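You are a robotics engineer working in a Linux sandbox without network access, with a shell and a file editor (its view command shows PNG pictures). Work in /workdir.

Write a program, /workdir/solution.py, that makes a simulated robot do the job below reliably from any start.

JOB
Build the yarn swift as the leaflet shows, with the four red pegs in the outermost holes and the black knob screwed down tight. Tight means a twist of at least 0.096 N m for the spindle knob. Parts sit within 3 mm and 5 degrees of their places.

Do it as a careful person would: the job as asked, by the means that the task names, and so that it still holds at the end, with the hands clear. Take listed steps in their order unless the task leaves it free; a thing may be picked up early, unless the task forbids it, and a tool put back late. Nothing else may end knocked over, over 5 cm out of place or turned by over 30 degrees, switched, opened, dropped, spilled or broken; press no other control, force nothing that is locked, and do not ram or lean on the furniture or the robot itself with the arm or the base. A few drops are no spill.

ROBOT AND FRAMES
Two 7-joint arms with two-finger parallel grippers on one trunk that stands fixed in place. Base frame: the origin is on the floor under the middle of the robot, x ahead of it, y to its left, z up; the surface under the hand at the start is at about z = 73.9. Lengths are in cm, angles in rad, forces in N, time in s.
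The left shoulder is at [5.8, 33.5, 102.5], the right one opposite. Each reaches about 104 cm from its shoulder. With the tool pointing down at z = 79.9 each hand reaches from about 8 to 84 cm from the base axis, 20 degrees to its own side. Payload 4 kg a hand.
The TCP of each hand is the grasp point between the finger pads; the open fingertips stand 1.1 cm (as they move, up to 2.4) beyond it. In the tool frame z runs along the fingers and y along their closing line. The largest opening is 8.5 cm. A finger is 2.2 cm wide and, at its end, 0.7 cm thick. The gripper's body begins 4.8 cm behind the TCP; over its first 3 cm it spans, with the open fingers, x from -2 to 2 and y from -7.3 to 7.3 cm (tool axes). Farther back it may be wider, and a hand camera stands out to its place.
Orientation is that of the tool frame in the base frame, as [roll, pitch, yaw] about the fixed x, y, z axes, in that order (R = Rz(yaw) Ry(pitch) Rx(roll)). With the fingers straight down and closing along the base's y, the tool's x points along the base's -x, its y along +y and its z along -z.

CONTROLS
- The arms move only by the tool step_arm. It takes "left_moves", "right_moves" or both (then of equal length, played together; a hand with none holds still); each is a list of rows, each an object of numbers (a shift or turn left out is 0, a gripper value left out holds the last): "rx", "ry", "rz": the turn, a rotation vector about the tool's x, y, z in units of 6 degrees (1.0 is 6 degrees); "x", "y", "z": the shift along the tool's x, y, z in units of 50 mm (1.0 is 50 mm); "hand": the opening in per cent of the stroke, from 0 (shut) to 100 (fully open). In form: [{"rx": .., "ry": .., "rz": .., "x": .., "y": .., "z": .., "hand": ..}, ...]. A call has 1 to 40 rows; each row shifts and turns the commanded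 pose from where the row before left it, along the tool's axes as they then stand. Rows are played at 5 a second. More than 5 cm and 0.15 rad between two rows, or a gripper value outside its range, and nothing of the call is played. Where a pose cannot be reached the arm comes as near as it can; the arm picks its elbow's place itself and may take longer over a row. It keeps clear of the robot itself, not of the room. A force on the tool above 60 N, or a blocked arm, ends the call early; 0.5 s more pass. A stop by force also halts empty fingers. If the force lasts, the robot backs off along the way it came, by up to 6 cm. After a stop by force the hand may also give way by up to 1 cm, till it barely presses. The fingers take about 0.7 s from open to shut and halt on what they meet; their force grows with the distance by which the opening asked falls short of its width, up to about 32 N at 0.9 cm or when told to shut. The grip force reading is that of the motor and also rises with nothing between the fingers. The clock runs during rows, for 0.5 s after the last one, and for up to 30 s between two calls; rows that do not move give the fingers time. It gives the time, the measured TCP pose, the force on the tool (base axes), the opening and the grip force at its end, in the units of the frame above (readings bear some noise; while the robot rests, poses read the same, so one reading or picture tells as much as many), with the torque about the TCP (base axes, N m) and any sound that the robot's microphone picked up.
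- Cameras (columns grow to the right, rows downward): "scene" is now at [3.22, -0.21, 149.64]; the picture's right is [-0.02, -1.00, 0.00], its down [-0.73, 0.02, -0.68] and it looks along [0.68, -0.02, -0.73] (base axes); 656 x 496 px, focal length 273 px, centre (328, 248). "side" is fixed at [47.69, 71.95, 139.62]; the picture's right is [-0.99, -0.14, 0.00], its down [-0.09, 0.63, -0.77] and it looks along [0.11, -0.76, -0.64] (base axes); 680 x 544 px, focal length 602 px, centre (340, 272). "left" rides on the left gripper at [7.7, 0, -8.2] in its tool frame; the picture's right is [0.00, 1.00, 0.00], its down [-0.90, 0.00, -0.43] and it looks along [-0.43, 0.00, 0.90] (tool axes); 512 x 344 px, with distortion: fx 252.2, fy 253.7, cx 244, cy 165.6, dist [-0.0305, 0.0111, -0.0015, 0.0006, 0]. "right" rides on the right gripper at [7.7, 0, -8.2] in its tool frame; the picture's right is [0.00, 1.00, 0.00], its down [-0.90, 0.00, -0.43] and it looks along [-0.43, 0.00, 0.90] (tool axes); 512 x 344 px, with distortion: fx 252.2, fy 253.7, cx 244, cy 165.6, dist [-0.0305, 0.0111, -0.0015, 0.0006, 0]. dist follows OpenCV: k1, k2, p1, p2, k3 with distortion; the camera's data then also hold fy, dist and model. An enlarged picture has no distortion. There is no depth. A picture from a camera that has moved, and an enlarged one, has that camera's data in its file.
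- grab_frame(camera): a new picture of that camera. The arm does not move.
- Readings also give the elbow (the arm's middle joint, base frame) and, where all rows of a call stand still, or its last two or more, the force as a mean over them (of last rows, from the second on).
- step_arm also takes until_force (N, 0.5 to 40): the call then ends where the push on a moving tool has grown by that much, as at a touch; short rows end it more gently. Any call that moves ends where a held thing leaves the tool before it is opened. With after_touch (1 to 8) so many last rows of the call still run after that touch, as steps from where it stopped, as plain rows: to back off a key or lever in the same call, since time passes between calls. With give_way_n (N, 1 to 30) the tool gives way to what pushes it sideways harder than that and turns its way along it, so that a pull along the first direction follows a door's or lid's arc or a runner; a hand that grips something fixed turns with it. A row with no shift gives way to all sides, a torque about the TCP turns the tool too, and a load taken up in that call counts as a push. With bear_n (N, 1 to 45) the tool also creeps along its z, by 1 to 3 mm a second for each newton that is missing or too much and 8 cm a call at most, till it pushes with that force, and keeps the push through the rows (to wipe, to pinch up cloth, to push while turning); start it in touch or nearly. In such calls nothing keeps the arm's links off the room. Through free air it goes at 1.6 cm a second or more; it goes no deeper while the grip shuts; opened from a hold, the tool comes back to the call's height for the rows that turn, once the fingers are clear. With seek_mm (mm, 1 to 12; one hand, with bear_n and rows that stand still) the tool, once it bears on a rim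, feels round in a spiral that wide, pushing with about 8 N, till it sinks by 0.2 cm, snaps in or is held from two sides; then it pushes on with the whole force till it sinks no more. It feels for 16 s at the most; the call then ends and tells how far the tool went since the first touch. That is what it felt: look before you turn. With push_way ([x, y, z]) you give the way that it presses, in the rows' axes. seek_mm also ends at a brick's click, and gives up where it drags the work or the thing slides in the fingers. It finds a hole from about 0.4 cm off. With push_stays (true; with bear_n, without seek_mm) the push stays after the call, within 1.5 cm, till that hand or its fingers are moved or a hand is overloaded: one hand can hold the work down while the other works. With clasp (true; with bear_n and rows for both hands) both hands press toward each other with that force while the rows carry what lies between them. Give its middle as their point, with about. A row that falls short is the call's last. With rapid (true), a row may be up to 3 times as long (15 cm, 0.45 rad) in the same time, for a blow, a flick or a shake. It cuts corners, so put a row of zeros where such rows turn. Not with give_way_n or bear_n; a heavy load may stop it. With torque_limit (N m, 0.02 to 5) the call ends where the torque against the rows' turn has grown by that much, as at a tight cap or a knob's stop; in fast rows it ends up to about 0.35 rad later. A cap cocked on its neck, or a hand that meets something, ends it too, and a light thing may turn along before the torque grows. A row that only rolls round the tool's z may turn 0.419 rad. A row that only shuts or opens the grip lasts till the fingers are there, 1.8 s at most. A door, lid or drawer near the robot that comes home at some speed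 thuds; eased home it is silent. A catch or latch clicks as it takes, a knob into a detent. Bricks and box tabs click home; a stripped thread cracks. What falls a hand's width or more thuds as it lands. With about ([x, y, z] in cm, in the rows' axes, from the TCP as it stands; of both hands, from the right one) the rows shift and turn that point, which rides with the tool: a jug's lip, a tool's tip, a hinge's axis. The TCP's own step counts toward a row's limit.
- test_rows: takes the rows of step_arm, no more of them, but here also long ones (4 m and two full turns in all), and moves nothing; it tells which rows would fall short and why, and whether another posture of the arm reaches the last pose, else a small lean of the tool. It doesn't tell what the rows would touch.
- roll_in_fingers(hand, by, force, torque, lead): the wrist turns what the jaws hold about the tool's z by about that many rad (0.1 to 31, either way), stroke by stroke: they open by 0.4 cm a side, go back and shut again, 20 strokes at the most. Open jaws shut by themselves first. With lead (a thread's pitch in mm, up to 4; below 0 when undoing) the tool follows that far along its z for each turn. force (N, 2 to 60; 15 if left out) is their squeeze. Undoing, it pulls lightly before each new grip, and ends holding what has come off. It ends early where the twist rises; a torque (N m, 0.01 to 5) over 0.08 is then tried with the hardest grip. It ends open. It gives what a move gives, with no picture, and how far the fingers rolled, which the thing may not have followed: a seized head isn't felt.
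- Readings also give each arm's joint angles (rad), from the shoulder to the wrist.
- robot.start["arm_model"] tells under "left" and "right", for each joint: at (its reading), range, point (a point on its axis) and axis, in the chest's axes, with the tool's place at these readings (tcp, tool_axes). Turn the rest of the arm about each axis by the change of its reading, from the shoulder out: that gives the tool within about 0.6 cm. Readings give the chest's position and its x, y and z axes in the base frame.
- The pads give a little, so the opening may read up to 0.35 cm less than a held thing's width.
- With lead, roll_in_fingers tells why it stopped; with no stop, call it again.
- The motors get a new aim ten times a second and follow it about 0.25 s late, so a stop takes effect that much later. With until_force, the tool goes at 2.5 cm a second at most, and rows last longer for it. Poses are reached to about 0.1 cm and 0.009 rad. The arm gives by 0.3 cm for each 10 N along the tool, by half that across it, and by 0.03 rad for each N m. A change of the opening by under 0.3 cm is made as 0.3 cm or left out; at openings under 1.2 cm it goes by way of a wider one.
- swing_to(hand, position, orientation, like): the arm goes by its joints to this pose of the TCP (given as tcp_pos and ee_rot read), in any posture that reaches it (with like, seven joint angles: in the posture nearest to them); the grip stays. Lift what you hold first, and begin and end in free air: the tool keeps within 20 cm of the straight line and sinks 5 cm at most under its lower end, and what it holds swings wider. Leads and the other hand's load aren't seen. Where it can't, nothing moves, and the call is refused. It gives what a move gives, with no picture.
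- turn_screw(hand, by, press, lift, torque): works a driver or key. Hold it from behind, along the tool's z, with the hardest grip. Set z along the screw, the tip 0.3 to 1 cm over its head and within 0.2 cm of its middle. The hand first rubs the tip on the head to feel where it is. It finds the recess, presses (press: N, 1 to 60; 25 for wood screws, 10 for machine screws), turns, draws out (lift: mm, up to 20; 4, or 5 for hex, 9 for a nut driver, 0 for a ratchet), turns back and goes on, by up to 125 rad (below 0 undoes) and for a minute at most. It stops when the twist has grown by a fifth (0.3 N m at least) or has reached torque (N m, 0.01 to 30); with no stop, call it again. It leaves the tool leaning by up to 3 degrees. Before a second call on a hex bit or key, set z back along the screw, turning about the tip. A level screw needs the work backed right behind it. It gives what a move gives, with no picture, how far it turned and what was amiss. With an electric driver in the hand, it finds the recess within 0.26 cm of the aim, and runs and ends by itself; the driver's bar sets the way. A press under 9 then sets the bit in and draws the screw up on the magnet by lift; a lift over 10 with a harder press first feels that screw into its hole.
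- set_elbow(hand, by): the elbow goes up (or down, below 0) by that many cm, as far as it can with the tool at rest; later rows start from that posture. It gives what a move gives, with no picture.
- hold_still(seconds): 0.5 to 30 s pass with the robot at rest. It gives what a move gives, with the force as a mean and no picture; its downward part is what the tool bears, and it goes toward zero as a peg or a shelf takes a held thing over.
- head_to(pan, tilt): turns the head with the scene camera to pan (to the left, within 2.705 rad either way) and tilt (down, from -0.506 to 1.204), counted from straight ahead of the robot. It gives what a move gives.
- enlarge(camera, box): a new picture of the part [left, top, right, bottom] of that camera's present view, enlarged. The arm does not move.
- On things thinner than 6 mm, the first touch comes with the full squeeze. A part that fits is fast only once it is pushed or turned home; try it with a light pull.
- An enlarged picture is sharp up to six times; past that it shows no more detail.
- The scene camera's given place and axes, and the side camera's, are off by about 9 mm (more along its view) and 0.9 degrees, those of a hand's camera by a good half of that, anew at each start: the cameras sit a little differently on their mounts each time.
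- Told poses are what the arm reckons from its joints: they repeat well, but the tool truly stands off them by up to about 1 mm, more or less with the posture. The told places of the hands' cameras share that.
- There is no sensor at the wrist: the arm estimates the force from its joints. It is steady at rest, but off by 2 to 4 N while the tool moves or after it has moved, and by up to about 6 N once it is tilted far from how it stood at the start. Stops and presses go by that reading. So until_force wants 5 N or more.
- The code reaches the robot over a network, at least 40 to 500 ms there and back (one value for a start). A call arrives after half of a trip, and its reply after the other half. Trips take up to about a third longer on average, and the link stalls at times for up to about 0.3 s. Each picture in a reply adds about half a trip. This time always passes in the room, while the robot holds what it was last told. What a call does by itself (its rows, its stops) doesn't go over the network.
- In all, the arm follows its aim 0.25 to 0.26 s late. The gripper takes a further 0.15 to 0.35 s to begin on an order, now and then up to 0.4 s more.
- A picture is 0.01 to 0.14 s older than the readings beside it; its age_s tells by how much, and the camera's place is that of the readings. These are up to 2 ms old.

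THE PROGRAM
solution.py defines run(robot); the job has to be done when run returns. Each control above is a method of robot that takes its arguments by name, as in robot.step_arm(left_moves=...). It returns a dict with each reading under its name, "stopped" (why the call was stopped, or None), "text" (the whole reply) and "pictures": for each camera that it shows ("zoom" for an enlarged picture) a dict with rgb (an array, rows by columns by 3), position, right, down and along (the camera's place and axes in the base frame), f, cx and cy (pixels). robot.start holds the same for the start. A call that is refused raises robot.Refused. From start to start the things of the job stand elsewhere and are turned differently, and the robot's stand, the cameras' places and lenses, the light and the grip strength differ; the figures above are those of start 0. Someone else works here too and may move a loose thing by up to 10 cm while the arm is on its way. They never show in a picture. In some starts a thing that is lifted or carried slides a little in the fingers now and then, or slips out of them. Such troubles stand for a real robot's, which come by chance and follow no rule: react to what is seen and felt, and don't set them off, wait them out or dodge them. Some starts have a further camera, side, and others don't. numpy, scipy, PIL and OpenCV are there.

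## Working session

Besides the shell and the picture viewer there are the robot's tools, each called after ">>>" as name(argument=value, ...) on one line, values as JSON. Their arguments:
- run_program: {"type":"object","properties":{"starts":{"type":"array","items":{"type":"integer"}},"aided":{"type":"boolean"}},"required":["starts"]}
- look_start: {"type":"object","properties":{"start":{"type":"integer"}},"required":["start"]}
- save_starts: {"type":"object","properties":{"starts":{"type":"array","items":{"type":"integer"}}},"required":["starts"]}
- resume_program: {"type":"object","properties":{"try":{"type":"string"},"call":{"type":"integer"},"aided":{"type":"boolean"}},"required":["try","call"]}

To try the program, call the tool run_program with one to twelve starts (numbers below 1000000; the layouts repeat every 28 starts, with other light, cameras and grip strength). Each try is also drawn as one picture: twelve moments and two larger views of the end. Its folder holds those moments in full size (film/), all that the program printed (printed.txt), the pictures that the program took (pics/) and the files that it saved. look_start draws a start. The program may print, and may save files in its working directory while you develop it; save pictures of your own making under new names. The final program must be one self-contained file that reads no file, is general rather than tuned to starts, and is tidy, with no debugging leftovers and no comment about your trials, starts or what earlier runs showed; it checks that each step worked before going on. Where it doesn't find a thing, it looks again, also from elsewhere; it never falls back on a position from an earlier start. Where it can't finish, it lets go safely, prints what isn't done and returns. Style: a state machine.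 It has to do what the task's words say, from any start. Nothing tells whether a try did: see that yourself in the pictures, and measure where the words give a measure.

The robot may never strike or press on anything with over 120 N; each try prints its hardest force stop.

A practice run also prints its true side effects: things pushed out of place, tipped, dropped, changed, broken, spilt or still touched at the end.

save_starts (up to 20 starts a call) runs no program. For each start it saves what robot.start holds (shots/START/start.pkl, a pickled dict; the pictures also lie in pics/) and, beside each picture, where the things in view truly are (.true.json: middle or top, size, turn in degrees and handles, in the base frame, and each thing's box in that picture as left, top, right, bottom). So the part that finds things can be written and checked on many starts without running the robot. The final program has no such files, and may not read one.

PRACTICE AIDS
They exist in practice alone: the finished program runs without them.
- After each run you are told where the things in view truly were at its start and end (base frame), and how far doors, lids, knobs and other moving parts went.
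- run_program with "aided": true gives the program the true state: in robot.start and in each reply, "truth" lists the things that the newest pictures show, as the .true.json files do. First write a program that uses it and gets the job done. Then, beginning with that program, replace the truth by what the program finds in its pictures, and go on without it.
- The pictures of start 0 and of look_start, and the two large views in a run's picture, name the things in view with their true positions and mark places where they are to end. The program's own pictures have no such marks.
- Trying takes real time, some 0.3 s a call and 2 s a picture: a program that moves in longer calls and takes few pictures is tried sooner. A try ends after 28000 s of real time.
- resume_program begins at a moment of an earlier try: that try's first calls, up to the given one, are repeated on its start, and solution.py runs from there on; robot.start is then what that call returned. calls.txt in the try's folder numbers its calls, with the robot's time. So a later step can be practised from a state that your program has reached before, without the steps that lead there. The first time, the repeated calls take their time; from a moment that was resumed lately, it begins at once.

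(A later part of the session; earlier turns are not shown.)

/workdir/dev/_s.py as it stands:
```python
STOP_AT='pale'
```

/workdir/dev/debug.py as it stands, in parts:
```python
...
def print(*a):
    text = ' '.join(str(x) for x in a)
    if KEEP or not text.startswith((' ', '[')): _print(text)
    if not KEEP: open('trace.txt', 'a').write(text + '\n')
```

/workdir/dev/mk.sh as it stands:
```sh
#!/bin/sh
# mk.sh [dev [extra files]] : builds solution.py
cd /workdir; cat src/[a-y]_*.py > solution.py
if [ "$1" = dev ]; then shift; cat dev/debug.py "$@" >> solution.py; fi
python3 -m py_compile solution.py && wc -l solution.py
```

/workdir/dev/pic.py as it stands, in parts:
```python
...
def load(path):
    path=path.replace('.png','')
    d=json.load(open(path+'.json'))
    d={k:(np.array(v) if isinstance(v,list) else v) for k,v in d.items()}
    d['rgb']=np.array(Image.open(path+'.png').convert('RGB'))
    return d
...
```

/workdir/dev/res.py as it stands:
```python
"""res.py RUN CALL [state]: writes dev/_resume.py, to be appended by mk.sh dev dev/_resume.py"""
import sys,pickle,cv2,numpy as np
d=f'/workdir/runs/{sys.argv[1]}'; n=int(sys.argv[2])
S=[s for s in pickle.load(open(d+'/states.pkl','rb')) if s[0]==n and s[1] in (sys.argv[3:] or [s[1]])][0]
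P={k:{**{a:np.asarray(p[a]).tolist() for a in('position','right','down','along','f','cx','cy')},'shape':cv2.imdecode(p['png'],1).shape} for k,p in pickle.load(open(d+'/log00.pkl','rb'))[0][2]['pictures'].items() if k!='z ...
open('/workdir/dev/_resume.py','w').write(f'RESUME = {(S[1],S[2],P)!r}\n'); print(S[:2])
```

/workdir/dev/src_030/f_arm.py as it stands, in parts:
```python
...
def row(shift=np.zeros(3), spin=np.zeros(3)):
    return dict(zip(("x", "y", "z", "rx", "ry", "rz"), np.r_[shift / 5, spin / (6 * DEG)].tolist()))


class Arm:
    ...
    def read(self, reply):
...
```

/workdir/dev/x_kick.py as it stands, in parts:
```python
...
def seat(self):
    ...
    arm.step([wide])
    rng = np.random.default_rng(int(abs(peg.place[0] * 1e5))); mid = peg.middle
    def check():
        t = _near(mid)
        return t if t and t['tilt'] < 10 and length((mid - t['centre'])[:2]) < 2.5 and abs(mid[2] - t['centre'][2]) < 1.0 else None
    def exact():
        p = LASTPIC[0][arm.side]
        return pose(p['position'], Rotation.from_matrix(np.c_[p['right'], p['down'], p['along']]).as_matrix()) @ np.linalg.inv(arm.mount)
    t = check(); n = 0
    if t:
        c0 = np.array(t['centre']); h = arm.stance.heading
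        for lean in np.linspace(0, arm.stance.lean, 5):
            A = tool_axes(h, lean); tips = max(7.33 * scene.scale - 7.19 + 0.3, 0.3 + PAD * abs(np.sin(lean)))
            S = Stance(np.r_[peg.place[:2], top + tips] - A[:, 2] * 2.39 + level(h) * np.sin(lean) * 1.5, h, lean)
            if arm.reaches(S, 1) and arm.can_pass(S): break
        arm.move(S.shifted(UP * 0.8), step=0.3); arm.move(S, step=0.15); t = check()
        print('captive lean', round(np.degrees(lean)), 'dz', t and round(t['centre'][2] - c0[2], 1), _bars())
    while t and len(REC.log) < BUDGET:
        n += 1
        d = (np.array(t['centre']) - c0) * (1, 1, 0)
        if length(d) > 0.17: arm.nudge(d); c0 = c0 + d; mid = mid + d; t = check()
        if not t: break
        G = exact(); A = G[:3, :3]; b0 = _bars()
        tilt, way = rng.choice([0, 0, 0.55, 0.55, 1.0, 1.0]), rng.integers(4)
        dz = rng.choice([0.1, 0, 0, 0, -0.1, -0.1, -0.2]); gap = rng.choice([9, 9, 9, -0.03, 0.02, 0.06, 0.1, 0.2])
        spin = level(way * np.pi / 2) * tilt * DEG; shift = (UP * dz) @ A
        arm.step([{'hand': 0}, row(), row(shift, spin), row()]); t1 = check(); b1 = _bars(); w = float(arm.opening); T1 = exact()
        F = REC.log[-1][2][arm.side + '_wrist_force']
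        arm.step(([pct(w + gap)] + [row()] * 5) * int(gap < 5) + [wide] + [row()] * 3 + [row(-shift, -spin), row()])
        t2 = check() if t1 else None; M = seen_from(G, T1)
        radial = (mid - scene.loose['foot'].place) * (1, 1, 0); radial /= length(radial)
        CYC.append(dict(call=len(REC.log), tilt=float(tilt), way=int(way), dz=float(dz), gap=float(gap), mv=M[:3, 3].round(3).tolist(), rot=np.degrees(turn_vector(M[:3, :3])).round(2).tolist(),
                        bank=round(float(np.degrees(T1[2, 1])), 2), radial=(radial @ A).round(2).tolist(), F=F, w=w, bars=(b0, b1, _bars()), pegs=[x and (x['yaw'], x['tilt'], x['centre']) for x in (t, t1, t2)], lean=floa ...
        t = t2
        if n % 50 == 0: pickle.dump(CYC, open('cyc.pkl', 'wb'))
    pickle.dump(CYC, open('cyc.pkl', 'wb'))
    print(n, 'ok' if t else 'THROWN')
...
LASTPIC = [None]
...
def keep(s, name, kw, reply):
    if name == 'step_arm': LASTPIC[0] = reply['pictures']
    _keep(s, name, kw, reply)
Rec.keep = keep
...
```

```bash
cd /workdir && for r in 29 31 35; do echo $r; grep -E "^\[" runs/030_start$r/trace.txt | grep -B2 -m1 "FETCH peg"; done; python3 - <<'E'
import pickle
L=pickle.load(open('/workdir/runs/030_start29/log03.pkl','rb'))
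for n,kw,q in L:
    if n=='step_arm': print(q.keys()); break
E
sed -n 1,12p runs/030_start29/calls.txt | cut -c1-200
```

```text
29
[588] t=880.1 SURVEY knob left
[601] t=892.2 CHOOSE knob left
[602] t=892.2 FETCH peg 1 left
31
[351] t=579.3 SURVEY knob right
[364] t=592.2 CHOOSE knob right
[365] t=592.2 FETCH peg 1 right
35
[436] t=700.2 SURVEY knob right
[449] t=712.8 CHOOSE knob right
[450] t=712.8 FETCH peg 1 right
dict_keys(['stopped', 'text', 'time_s', 'left_tcp_pos', 'left_ee_rot', 'left_wrist_force', 'left_mean force', 'left_wrist_torque', 'left_width', 'left_finger_force', 'left_joint angles', 'left_elbow', 'right_tcp_pos', 'right_ee_rot', 'right_wrist_force', 'right_mean force', 'right_wrist_torque', 'right_width', 'right_finger_force', 'right_joint angles', 'right_elbow', "left joints allow a turn about the tool's z of", 'chest position', 'chest axes', 'head pan, tilt', 'truth', 'pictures'])
1 1.4 s step_arm
2 1.5 s test_rows
3 7.1 s step_arm
4 8.5 s step_arm
5 8.6 s test_rows
6 15.2 s step_arm
7 16.4 s head_to
8 16.5 s enlarge
9 18.2 s enlarge
10 19.3 s enlarge
11 19.9 s test_rows
12 23.6 s step_arm
```

```bash
cd /workdir && python3 dev/res.py 030_start31 364 choose && echo "BUDGET = 200" > dev/_s.py && dev/mk.sh dev dev/_resume.py dev/x_kick.py dev/_s.py
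```

```text
(364, 'choose')
2325 solution.py
```

>>> resume_program(try="030_start31", call=364, aided=true)

```text
start 31: the program ran to its end; ended at 681 s after 87 calls; force stops 0; side effects: none; picture: runs/031_start31/film.png
truly, at the start (base frame, cm): swift foot middle [62.7, -1.1, 78.6], turned -101.0 degrees; bearing collar middle [52.6, -25.6, 75.8], turned 77.0 degrees; pale swift arm middle [48.5, 20.9, 75.9], turned -101.0 degrees; dark swift arm middle [47.4, -17.5, 75.9], turned -101.0 degrees; red swift peg middle [67.2, 33.6, 79.6], turned -101.0 degrees; red swift peg middle [72.9, 32.5, 79.6], turned -101.0 degrees; red swift peg middle [66.1, 27.9, 79.6], turned -101.0 degrees; red swift peg middle [71.8, 26.8, 79.6], turned -101.0 degrees; spindle knob middle [61.8, -27.4, 76.5], turned 126.0 degrees; green project tray middle [56.8, 0.0, 75.5], turned -101.0 degrees
truly, at the end (base frame, cm): swift foot middle [62.6, -1.1, 78.6], turned -113.0 degrees; bearing collar middle [62.6, -1.1, 78.1], turned 78.0 degrees; pale swift arm middle [62.6, -1.1, 79.8], turned -68.0 degrees; dark swift arm middle [62.6, -1.1, 79.7], turned -158.0 degrees; red swift peg middle [67.2, 33.6, 79.6], turned -101.0 degrees; red swift peg middle [72.9, 32.5, 79.6], turned -101.0 degrees; red swift peg middle [55.5, 16.9, 83.7], turned -109.0 degrees; red swift peg middle [71.8, 26.8, 79.6], turned -101.0 degrees; spindle knob middle [62.6, -1.1, 82.3], turned 2.0 degrees; green project tray middle [56.8, 0.0, 75.5], turned -101.0 degrees; swift leaflet middle [95.6, -5.3, 87.1], turned -99.0 degrees
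captive lean 0 dz 0.0 [(-68.0, 0), (-158.0, 0)]
Traceback (most recent call last):
  File "solution.py", line 2235, in run
    B.run()
    ~~~~~^^
  File "solution.py", line 1571, in run
    state = getattr(self, state.name.lower())()
  File "solution.py", line 2296, in seat
    G = exact(); A = G[:3, :3]; b0 = _bars()
  File "solution.py", line 2280, in exact
    p = LASTPIC[0][arm.side]
        ~~~~~~~~~~^^^^^^^^^^
KeyError: 'left'
```

```bash
cd /workdir && python3 - <<'E'
s=open('dev/x_kick.py').read()
a=s.index("    def exact():"); b=s.index("    t = check(); n = 0")
s=s[:a]+"    def exact(): return arm.tool\n"+s[b:]
s=s.replace("print('captive lean',","print('captive lean', list(LASTPIC[0]),")
open('dev/x_kick.py','w').write(s)
E
dev/mk.sh dev dev/_resume.py dev/x_kick.py dev/_s.py
```

```text
2323 solution.py
```

>>> resume_program(try="030_start31", call=364, aided=true)

```text
start 31: the program ran to its end; ended at 977 s after 207 calls; force stops 0; side effects: none; picture: runs/032_start31/film.png
truly, at the start (base frame, cm): swift foot middle [62.7, -1.1, 78.6], turned -101.0 degrees; bearing collar middle [52.6, -25.6, 75.8], turned 77.0 degrees; pale swift arm middle [48.5, 20.9, 75.9], turned -101.0 degrees; dark swift arm middle [47.4, -17.5, 75.9], turned -101.0 degrees; red swift peg middle [67.2, 33.6, 79.6], turned -101.0 degrees; red swift peg middle [72.9, 32.5, 79.6], turned -101.0 degrees; red swift peg middle [66.1, 27.9, 79.6], turned -101.0 degrees; red swift peg middle [71.8, 26.8, 79.6], turned -101.0 degrees; spindle knob middle [61.8, -27.4, 76.5], turned 126.0 degrees; green project tray middle [56.8, 0.0, 75.5], turned -101.0 degrees
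truly, at the end (base frame, cm): swift foot middle [62.6, -1.1, 78.6], turned -113.0 degrees; pale swift arm middle [62.6, -1.0, 79.8], turned -62.0 degrees; dark swift arm middle [62.7, -1.0, 79.7], turned -153.0 degrees; red swift peg middle [67.2, 33.6, 79.6], turned -101.0 degrees; red swift peg middle [72.9, 32.5, 79.6], turned -101.0 degrees; red swift peg middle [53.5, 16.2, 83.7], turned -69.0 degrees; red swift peg middle [71.8, 26.8, 79.6], turned -101.0 degrees; spindle knob middle [62.6, -1.1, 82.3], turned 2.0 degrees
captive lean [] 0 dz 0.0 [(-68.0, 0), (-158.0, 0)]
57 ok
Not done: seating the peg 1, seating the peg 2, seating the peg 3, seating the peg 4
```

```bash
cd /workdir; python3 - <<'E'
import pickle
C=pickle.load(open('/workdir/runs/032_start31/cyc.pkl','rb'))
for c in C[:30]: print(c['tilt'],c['way'],c['dz'],c['gap'],c['mv'],c['rot'],c['bank'],c['w'],[b[0] for b in c['bars']],[p and (p[0],p[1],p[2][2]) for p in c['pegs']])
E
```

```text
0.55 1 0.0 9.0 [-0.003, 0.009, 0.0] [0.0, -0.06, -0.52] 0.09 1.66 [(-68.0, 0), (-68.0, 0), (-68.0, 0)] [(-101.0, 0, 83.7), (-101.0, 0, 83.7), (-101.0, 0, 83.7)]
0.0 3 0.0 9.0 [-0.003, 0.009, -0.0] [-0.0, -0.0, -0.11] -0.09 1.66 [(-68.0, 0), (-68.0, 0), (-68.0, 0)] [(-101.0, 0, 83.7), (-101.0, 0, 83.7), (-101.0, 0, 83.7)]
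1.0 0 0.1 9.0 [0.011, 0.057, -0.08] [0.92, 0.4, -0.12] -1.01 1.66 [(-68.0, 0), (-68.0, 0), (-68.0, 0)] [(-101.0, 0, 83.7), (-101.0, 0, 83.7), (-101.0, 0, 83.7)]
0.0 1 0.0 0.1 [0.0, -0.0, 0.01] [0.0, -0.0, 0.0] 0.02 1.66 [(-68.0, 0), (-68.0, 0), (-68.0, 0)] [(-101.0, 0, 83.7), (-101.0, 0, 83.7), (-101.0, 0, 83.7)]
1.0 0 0.1 0.02 [-0.002, 0.063, -0.08] [1.15, -0.12, -0.11] -1.12 1.66 [(-68.0, 0), (-68.0, 0), (-68.0, 0)] [(-101.0, 0, 83.7), (-101.0, 0, 83.7), (-101.0, 0, 83.7)]
1.0 1 0.0 0.2 [-0.019, -0.007, 0.02] [0.0, 1.38, -0.0] -0.09 1.66 [(-68.0, 0), (-68.0, 0), (-68.0, 0)] [(-101.0, 0, 83.7), (-101.0, 0, 83.7), (-101.0, 0, 83.7)]
0.55 1 -0.1 9.0 [-0.006, -0.013, 0.1] [-0.23, 0.4, 0.0] 0.21 1.66 [(-68.0, 0), (-68.0, 0), (-68.0, 0)] [(-101.0, 0, 83.7), (-101.0, 0, 83.7), (-101.0, 0, 83.7)]
0.55 3 -0.1 -0.03 [-0.0, 0.0, 0.12] [0.18, -0.52, 0.0] -0.21 1.66 [(-68.0, 0), (-68.0, 0), (-68.0, 0)] [(-101.0, 0, 83.7), (-101.0, 0, 83.7), (-101.0, 0, 83.7)]
1.0 2 0.1 0.02 [0.053, -0.055, -0.07] [-0.81, -0.34, -0.0] 0.78 1.66 [(-68.0, 0), (-68.0, 0), (-68.0, 0)] [(-101.0, 0, 83.7), (-101.0, 0, 83.7), (-101.0, 0, 83.7)]
0.0 1 0.0 9.0 [0.013, -0.006, -0.01] [0.0, -0.0, 0.0] 0.02 1.66 [(-68.0, 0), (-68.0, 0), (-68.0, 0)] [(-101.0, 0, 83.7), (-101.0, 0, 83.7), (-101.0, 0, 83.7)]
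0.0 0 0.1 9.0 [0.0, 0.0, -0.08] [0.0, -0.0, 0.0] 0.02 1.66 [(-68.0, 0), (-68.0, 0), (-68.0, 0)] [(-101.0, 0, 83.7), (-101.0, 0, 83.7), (-101.0, 0, 83.7)]
0.55 1 -0.1 -0.03 [-0.004, 0.009, 0.08] [-0.18, 0.52, 0.0] 0.21 1.66 [(-68.0, 0), (-68.0, 0), (-68.0, 0)] [(-101.0, 0, 83.7), (-101.0, 0, 83.7), (-101.0, 0, 83.7)]
0.0 3 0.1 0.02 [-0.009, -0.004, -0.16] [-0.0, 0.0, 0.0] -0.02 1.66 [(-68.0, 0), (-68.0, 0), (-68.0, 0)] [(-101.0, 0, 83.7), (-101.0, 0, 83.7), (-101.0, 0, 83.7)]
0.0 2 -0.1 9.0 [-0.01, -0.003, 0.08] [-0.0, 0.0, 0.0] -0.02 1.66 [(-68.0, 0), (-68.0, 0), (-68.0, 0)] [(-101.0, 0, 83.7), (-101.0, 0, 83.7), (-101.0, 0, 83.7)]
0.55 1 0.1 0.02 [0.009, 0.003, 0.02] [-0.23, 0.52, 0.0] 0.21 1.66 [(-68.0, 0), (-68.0, 0), (-68.0, 0)] [(-101.0, 0, 83.7), (-101.0, 0, 83.7), (-101.0, 0, 83.7)]
0.0 3 0.1 9.0 [-0.013, 0.006, -0.12] [-0.0, 0.0, 0.0] 0.09 1.66 [(-68.0, 0), (-68.0, 0), (-68.0, 0)] [(-101.0, 0, 83.7), (-101.0, 0, 83.7), (-101.0, 0, 83.7)]
1.0 0 0.0 0.2 [0.01, -0.028, -0.02] [1.1, -0.11, 0.0] -1.01 1.66 [(-68.0, 0), (-68.0, 0), (-68.0, 0)] [(-101.0, 0, 83.7), (-101.0, 0, 83.7), (-101.0, 0, 83.7)]
1.0 1 -0.1 0.2 [-0.038, -0.014, 0.1] [0.23, 0.63, -0.0] -0.26 1.66 [(-68.0, 0), (-68.0, 0), (-68.0, 0)] [(-101.0, 0, 83.7), (-101.0, 0, 83.7), (-101.0, 0, 83.7)]
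0.0 3 -0.2 -0.03 [-0.02, -0.007, 0.2] [-0.0, -0.0, 0.0] -0.03 1.66 [(-68.0, 0), (-68.0, 0), (-68.0, 0)] [(-101.0, 0, 83.7), (-101.0, 0, 83.7), (-101.0, 0, 83.7)]
1.0 1 0.0 -0.03 [-0.025, -0.02, 0.05] [0.3, 0.8, -0.0] -0.21 1.66 [(-68.0, 0), (-68.0, 0), (-68.0, 0)] [(-101.0, 0, 83.7), (-101.0, 0, 83.7), (-101.0, 0, 83.7)]
0.55 2 0.1 0.06 [-0.003, -0.022, -0.14] [-0.47, -0.17, 0.06] 0.49 1.66 [(-68.0, 0), (-68.0, 0), (-68.0, 0)] [(-101.0, 0, 83.7), (-101.0, 0, 83.7), (-101.0, 0, 83.7)]
0.55 3 0.0 0.2 [0.013, -0.006, -0.0] [0.24, -0.46, 0.0] -0.21 1.66 [(-68.0, 0), (-68.0, 0), (-68.0, 0)] [(-101.0, 0, 83.7), (-101.0, 0, 83.7), (-101.0, 0, 83.7)]
0.0 3 -0.1 9.0 [0.01, 0.003, 0.1] [0.0, -0.0, 0.0] 0.03 1.66 [(-68.0, 0), (-68.0, 0), (-68.0, 0)] [(-101.0, 0, 83.7), (-101.0, 0, 83.7), (-101.0, 0, 83.7)]
1.0 3 -0.2 9.0 [0.022, 0.029, 0.2] [-0.17, -0.92, -0.0] 0.21 1.66 [(-68.0, 0), (-68.0, 0), (-68.0, 0)] [(-101.0, 0, 83.7), (-101.0, 0, 83.7), (-101.0, 0, 83.7)]
0.55 0 0.0 0.02 [0.026, -0.012, 0.01] [0.4, 0.4, -0.12] -0.49 1.66 [(-68.0, 0), (-68.0, 0), (-68.0, 0)] [(-101.0, 0, 83.7), (-101.0, 0, 83.7), (-101.0, 0, 83.7)]
0.55 3 0.0 9.0 [0.019, 0.007, -0.0] [0.23, -0.4, 0.0] -0.21 1.66 [(-68.0, 0), (-68.0, 0), (-68.0, 0)] [(-101.0, 0, 83.7), (-101.0, 0, 83.7), (-101.0, 0, 83.7)]
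0.0 3 -0.1 0.06 [-0.013, 0.006, 0.08] [0.0, -0.0, 0.0] 0.03 1.66 [(-68.0, 0), (-68.0, 0), (-68.0, 0)] [(-101.0, 0, 83.7), (-101.0, 0, 83.7), (-101.0, 0, 83.7)]
1.0 1 -0.1 9.0 [0.008, -0.05, 0.03] [0.12, 1.2, 0.06] -0.09 1.66 [(-68.0, 0), (-68.0, 0), (-68.0, 0)] [(-101.0, 0, 83.7), (-101.0, 0, 83.7), (-101.0, 0, 83.7)]
1.0 0 -0.1 9.0 [0.027, 0.042, 0.14] [1.03, -0.11, 0.0] -1.01 1.66 [(-68.0, 0), (-68.0, 0), (-68.0, 0)] [(-101.0, 0, 83.7), (-101.0, 0, 83.7), (-101.0, 0, 83.7)]
1.0 0 -0.2 0.06 [0.054, -0.002, 0.14] [0.98, 0.06, -0.11] -0.89 1.66 [(-68.0, 0), (-68.0, 0), (-68.0, 0)] [(-101.0, 0, 83.7), (-101.0, 0, 83.7), (-101.0, 0, 83.7)]
```

```bash
cd /workdir && python3 - <<'E'
import pickle,glob,numpy as np
C=pickle.load(open('/workdir/runs/032_start31/cyc.pkl','rb'))
L=[x for f in sorted(glob.glob('runs/032_start31/log*.pkl')) for x in pickle.load(open(f,'rb'))]
def st(n):
    T=L[n][2]['truth']; p=max((t for t in T if 'peg' in t['name']),key=lambda t:t['centre'][2]); b=[t for t in T if 'pale' in t['name']][0]
    return (p['yaw'],p['tilt'],p['centre'],b['yaw'],b['tilt'])
for c in C: print(c['tilt'],c['way'],c['dz'],c['gap'],c['w'],st(c['call']-2),st(c['call']-1))
E
```

```text
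0.55 1 0.0 9.0 1.66 (-101.0, 0, [55.4, 17.0, 83.7], -68.0, 0) (-100.0, 0, [55.4, 17.0, 83.7], -68.0, 0)
0.0 3 0.0 9.0 1.66 (-100.0, 0, [55.4, 17.0, 83.7], -68.0, 0) (-100.0, 0, [55.4, 17.0, 83.7], -68.0, 0)
1.0 0 0.1 9.0 1.66 (-100.0, 1, [55.4, 17.0, 83.8], -68.0, 0) (-100.0, 0, [55.4, 17.0, 83.7], -68.0, 0)
0.0 1 0.0 0.1 1.66 (-100.0, 0, [55.4, 17.0, 83.7], -68.0, 0) (-100.0, 0, [55.4, 17.0, 83.7], -68.0, 0)
1.0 0 0.1 0.02 1.66 (-100.0, 1, [55.4, 17.0, 83.8], -68.0, 0) (-99.0, 0, [55.4, 17.0, 83.7], -68.0, 0)
1.0 1 0.0 0.2 1.66 (-100.0, 1, [55.4, 17.0, 83.7], -68.0, 0) (-100.0, 0, [55.4, 17.0, 83.7], -68.0, 0)
0.55 1 -0.1 9.0 1.66 (-99.0, 1, [55.5, 17.0, 83.6], -68.0, 0) (-99.0, 0, [55.5, 17.0, 83.7], -68.0, 0)
0.55 3 -0.1 -0.03 1.66 (-99.0, 1, [55.5, 17.0, 83.6], -68.0, 1) (-99.0, 0, [55.5, 17.0, 83.7], -68.0, 0)
1.0 2 0.1 0.02 1.66 (-99.0, 1, [55.5, 17.1, 83.8], -69.0, 0) (-98.0, 0, [55.5, 17.0, 83.7], -69.0, 0)
0.0 1 0.0 9.0 1.66 (-98.0, 0, [55.5, 17.1, 83.7], -69.0, 0) (-98.0, 0, [55.5, 17.1, 83.7], -69.0, 0)
0.0 0 0.1 9.0 1.66 (-98.0, 0, [55.5, 17.1, 83.8], -69.0, 0) (-98.0, 0, [55.5, 17.1, 83.7], -69.0, 0)
0.55 1 -0.1 -0.03 1.66 (-98.0, 1, [55.5, 17.1, 83.6], -69.0, 0) (-98.0, 0, [55.6, 17.1, 83.7], -69.0, 0)
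0.0 3 0.1 0.02 1.66 (-98.0, 0, [55.6, 17.1, 83.8], -69.0, 0) (-97.0, 0, [55.6, 17.1, 83.7], -69.0, 0)
0.0 2 -0.1 9.0 1.66 (-98.0, 0, [55.6, 17.0, 83.6], -69.0, 0) (-98.0, 0, [55.6, 17.0, 83.7], -69.0, 0)
0.55 1 0.1 0.02 1.66 (-98.0, 1, [55.6, 17.0, 83.7], -69.0, 0) (-97.0, 0, [55.5, 17.0, 83.7], -69.0, 0)
0.0 3 0.1 9.0 1.66 (-97.0, 0, [55.6, 17.0, 83.8], -69.0, 0) (-97.0, 0, [55.5, 17.0, 83.7], -69.0, 0)
1.0 0 0.0 0.2 1.66 (-97.0, 1, [55.6, 17.1, 83.7], -69.0, 0) (-97.0, 0, [55.5, 17.1, 83.7], -69.0, 0)
1.0 1 -0.1 0.2 1.66 (-97.0, 1, [55.5, 17.1, 83.6], -69.0, 0) (-97.0, 0, [55.6, 17.1, 83.7], -69.0, 0)
0.0 3 -0.2 -0.03 1.66 (-97.0, 0, [55.6, 17.1, 83.5], -69.0, 1) (-97.0, 0, [55.6, 17.1, 83.7], -69.0, 0)
1.0 1 0.0 -0.03 1.66 (-97.0, 1, [55.6, 17.1, 83.7], -69.0, 0) (-97.0, 0, [55.6, 17.1, 83.7], -69.0, 0)
0.55 2 0.1 0.06 1.66 (-97.0, 0, [55.6, 17.1, 83.8], -69.0, 0) (-97.0, 0, [55.6, 17.1, 83.7], -69.0, 0)
0.55 3 0.0 0.2 1.66 (-97.0, 1, [55.7, 17.1, 83.7], -69.0, 0) (-97.0, 0, [55.6, 17.1, 83.7], -69.0, 0)
0.0 3 -0.1 9.0 1.66 (-97.0, 0, [55.6, 17.1, 83.6], -69.0, 0) (-97.0, 0, [55.6, 17.1, 83.7], -69.0, 0)
1.0 3 -0.2 9.0 1.66 (-97.0, 1, [55.6, 17.1, 83.5], -69.0, 1) (-97.0, 0, [55.6, 17.0, 83.7], -69.0, 0)
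0.55 0 0.0 0.02 1.66 (-97.0, 1, [55.6, 17.1, 83.7], -69.0, 0) (-97.0, 0, [55.6, 17.1, 83.7], -69.0, 0)
0.55 3 0.0 9.0 1.66 (-97.0, 0, [55.6, 17.1, 83.7], -69.0, 0) (-97.0, 0, [55.6, 17.1, 83.7], -69.0, 0)
0.0 3 -0.1 0.06 1.66 (-97.0, 0, [55.6, 17.1, 83.6], -69.0, 0) (-97.0, 0, [55.6, 17.1, 83.7], -69.0, 0)
1.0 1 -0.1 9.0 1.66 (-97.0, 1, [55.6, 17.1, 83.6], -69.0, 1) (-97.0, 0, [55.7, 17.1, 83.7], -69.0, 0)
1.0 0 -0.1 9.0 1.66 (-97.0, 1, [55.7, 17.1, 83.6], -69.0, 1) (-97.0, 0, [55.7, 17.1, 83.7], -69.0, 0)
1.0 0 -0.2 0.06 1.66 (-97.0, 1, [55.7, 17.1, 83.6], -69.0, 1) (-97.0, 0, [55.7, 17.2, 83.7], -69.0, 0)
1.0 0 0.0 0.1 1.66 (-97.0, 1, [55.7, 17.1, 83.7], -69.0, 0) (-97.0, 0, [55.7, 17.2, 83.7], -69.0, 0)
0.0 3 -0.1 0.06 1.66 (-97.0, 0, [55.7, 17.1, 83.6], -69.0, 0) (-97.0, 0, [55.7, 17.1, 83.7], -69.0, 0)
0.0 2 -0.1 9.0 1.66 (-97.0, 0, [55.7, 17.1, 83.6], -69.0, 0) (-97.0, 0, [55.7, 17.1, 83.7], -69.0, 0)
0.55 2 0.0 9.0 1.66 (-97.0, 0, [55.7, 17.1, 83.7], -69.0, 0) (-97.0, 0, [55.7, 17.1, 83.7], -69.0, 0)
1.0 0 0.0 9.0 1.66 (-97.0, 1, [55.7, 17.1, 83.7], -69.0, 0) (-97.0, 0, [55.7, 17.1, 83.7], -69.0, 0)
1.0 2 -0.2 9.0 1.66 (-97.0, 1, [55.7, 17.2, 83.5], -69.0, 1) (-97.0, 0, [55.7, 17.1, 83.7], -69.0, 0)
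0.0 3 0.0 9.0 1.66 (-97.0, 0, [55.7, 17.1, 83.7], -69.0, 0) (-97.0, 0, [55.7, 17.1, 83.7], -69.0, 0)
0.55 2 -0.1 9.0 1.66 (-97.0, 1, [55.7, 17.1, 83.6], -69.0, 0) (-97.0, 0, [55.7, 17.1, 83.7], -69.0, 0)
0.0 1 0.0 -0.03 1.66 (-97.0, 0, [55.7, 17.1, 83.7], -69.0, 0) (-97.0, 0, [55.7, 17.1, 83.7], -69.0, 0)
0.0 0 -0.1 -0.03 1.66 (-97.0, 0, [55.7, 17.1, 83.6], -69.0, 0) (-97.0, 0, [55.7, 17.1, 83.7], -69.0, 0)
0.55 2 0.0 0.1 1.66 (-97.0, 0, [55.7, 17.1, 83.7], -69.0, 0) (-97.0, 0, [55.7, 17.1, 83.7], -69.0, 0)
1.0 1 -0.1 9.0 1.66 (-97.0, 1, [55.7, 17.1, 83.6], -69.0, 0) (-97.0, 0, [55.8, 17.1, 83.7], -69.0, 0)
0.0 2 0.0 9.0 1.66 (-97.0, 0, [55.8, 17.1, 83.7], -69.0, 0) (-97.0, 0, [55.8, 17.1, 83.7], -69.0, 0)
0.55 1 0.0 9.0 1.66 (-97.0, 0, [55.8, 17.1, 83.7], -69.0, 0) (-97.0, 0, [55.8, 17.1, 83.7], -69.0, 0)
1.0 3 0.0 9.0 1.66 (-97.0, 1, [55.8, 17.2, 83.7], -69.0, 0) (-97.0, 0, [55.7, 17.1, 83.7], -69.0, 0)
1.0 0 -0.2 0.2 1.66 (-97.0, 1, [55.7, 17.1, 83.5], -69.0, 1) (-97.0, 0, [55.8, 17.1, 83.7], -69.0, 0)
0.0 0 0.0 0.2 1.66 (-97.0, 0, [55.8, 17.1, 83.7], -69.0, 0) (-97.0, 0, [55.8, 17.1, 83.7], -69.0, 0)
0.0 3 0.0 9.0 1.66 (-97.0, 0, [55.8, 17.1, 83.7], -69.0, 0) (-97.0, 0, [55.8, 17.1, 83.7], -69.0, 0)
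1.0 2 -0.1 0.06 1.66 (-97.0, 1, [55.8, 17.2, 83.6], -69.0, 1) (-97.0, 0, [55.8, 17.1, 83.7], -69.0, 0)
0.55 0 -0.1 0.02 1.66 (-97.0, 1, [55.8, 17.1, 83.6], -69.0, 1) (-97.0, 0, [55.7, 17.2, 83.7], -69.0, 0)
1.0 2 -0.2 0.1 1.66 (-97.0, 1, [55.8, 17.2, 83.5], -69.0, 1) (-97.0, 0, [55.8, 17.1, 83.7], -69.0, 0)
0.0 3 0.1 0.1 1.66 (-97.0, 0, [55.7, 17.1, 83.8], -69.0, 0) (-97.0, 0, [55.7, 17.1, 83.7], -69.0, 0)
1.0 3 -0.1 0.1 1.66 (-97.0, 1, [55.8, 17.1, 83.6], -69.0, 0) (-98.0, 0, [55.7, 17.1, 83.7], -69.0, 0)
1.0 1 0.0 0.1 1.66 (-98.0, 1, [55.7, 17.2, 83.7], -69.0, 0) (-98.0, 0, [55.8, 17.2, 83.7], -69.0, 0)
0.55 1 0.0 9.0 1.66 (-98.0, 1, [55.8, 17.1, 83.7], -69.0, 0) (-98.0, 0, [55.8, 17.2, 83.7], -70.0, 0)
1.0 3 -0.1 0.2 1.66 (-98.0, 1, [55.8, 17.2, 83.6], -69.0, 1) (-68.0, 0, [53.5, 16.1, 83.7], -62.0, 0)
1.0 1 0.0 9.0 1.07 (-69.0, 2, [53.4, 16.2, 83.7], -62.0, 0) (-69.0, 0, [53.5, 16.2, 83.7], -62.0, 0)
```

```bash
cd /workdir && python3 - <<'E'
s=open('dev/x_kick.py').read()
s=s.replace("    if name == 'step_arm': LASTPIC[0] = reply['pictures']\n","    if name == 'step_arm': s.truth = reply.get('truth', [])\n").replace(" list(LASTPIC[0]),","")
s=s.replace("rng.choice([0, 0, 0.55, 0.55, 1.0, 1.0])","rng.choice([0, 0, 0.55, 0.55, 1.0, 1.0, 1.4])")
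s=s.replace("gap = rng.choice([9, 9, 9, -0.03, 0.02, 0.06, 0.1, 0.2])","gap = rng.choice([9, 9, 9, 20, 20, -0.03, 0.02, 0.06, 0.1, 0.2])")
s=s.replace("+ [wide] + [row()] * 3 +","+ [pct(5.0)] * int(gap > 10) + [wide] + [row()] * 2 +")
open('dev/x_kick.py','w').write(s)
E
dev/mk.sh dev dev/x_kick.py
```

```text
2321 solution.py
```

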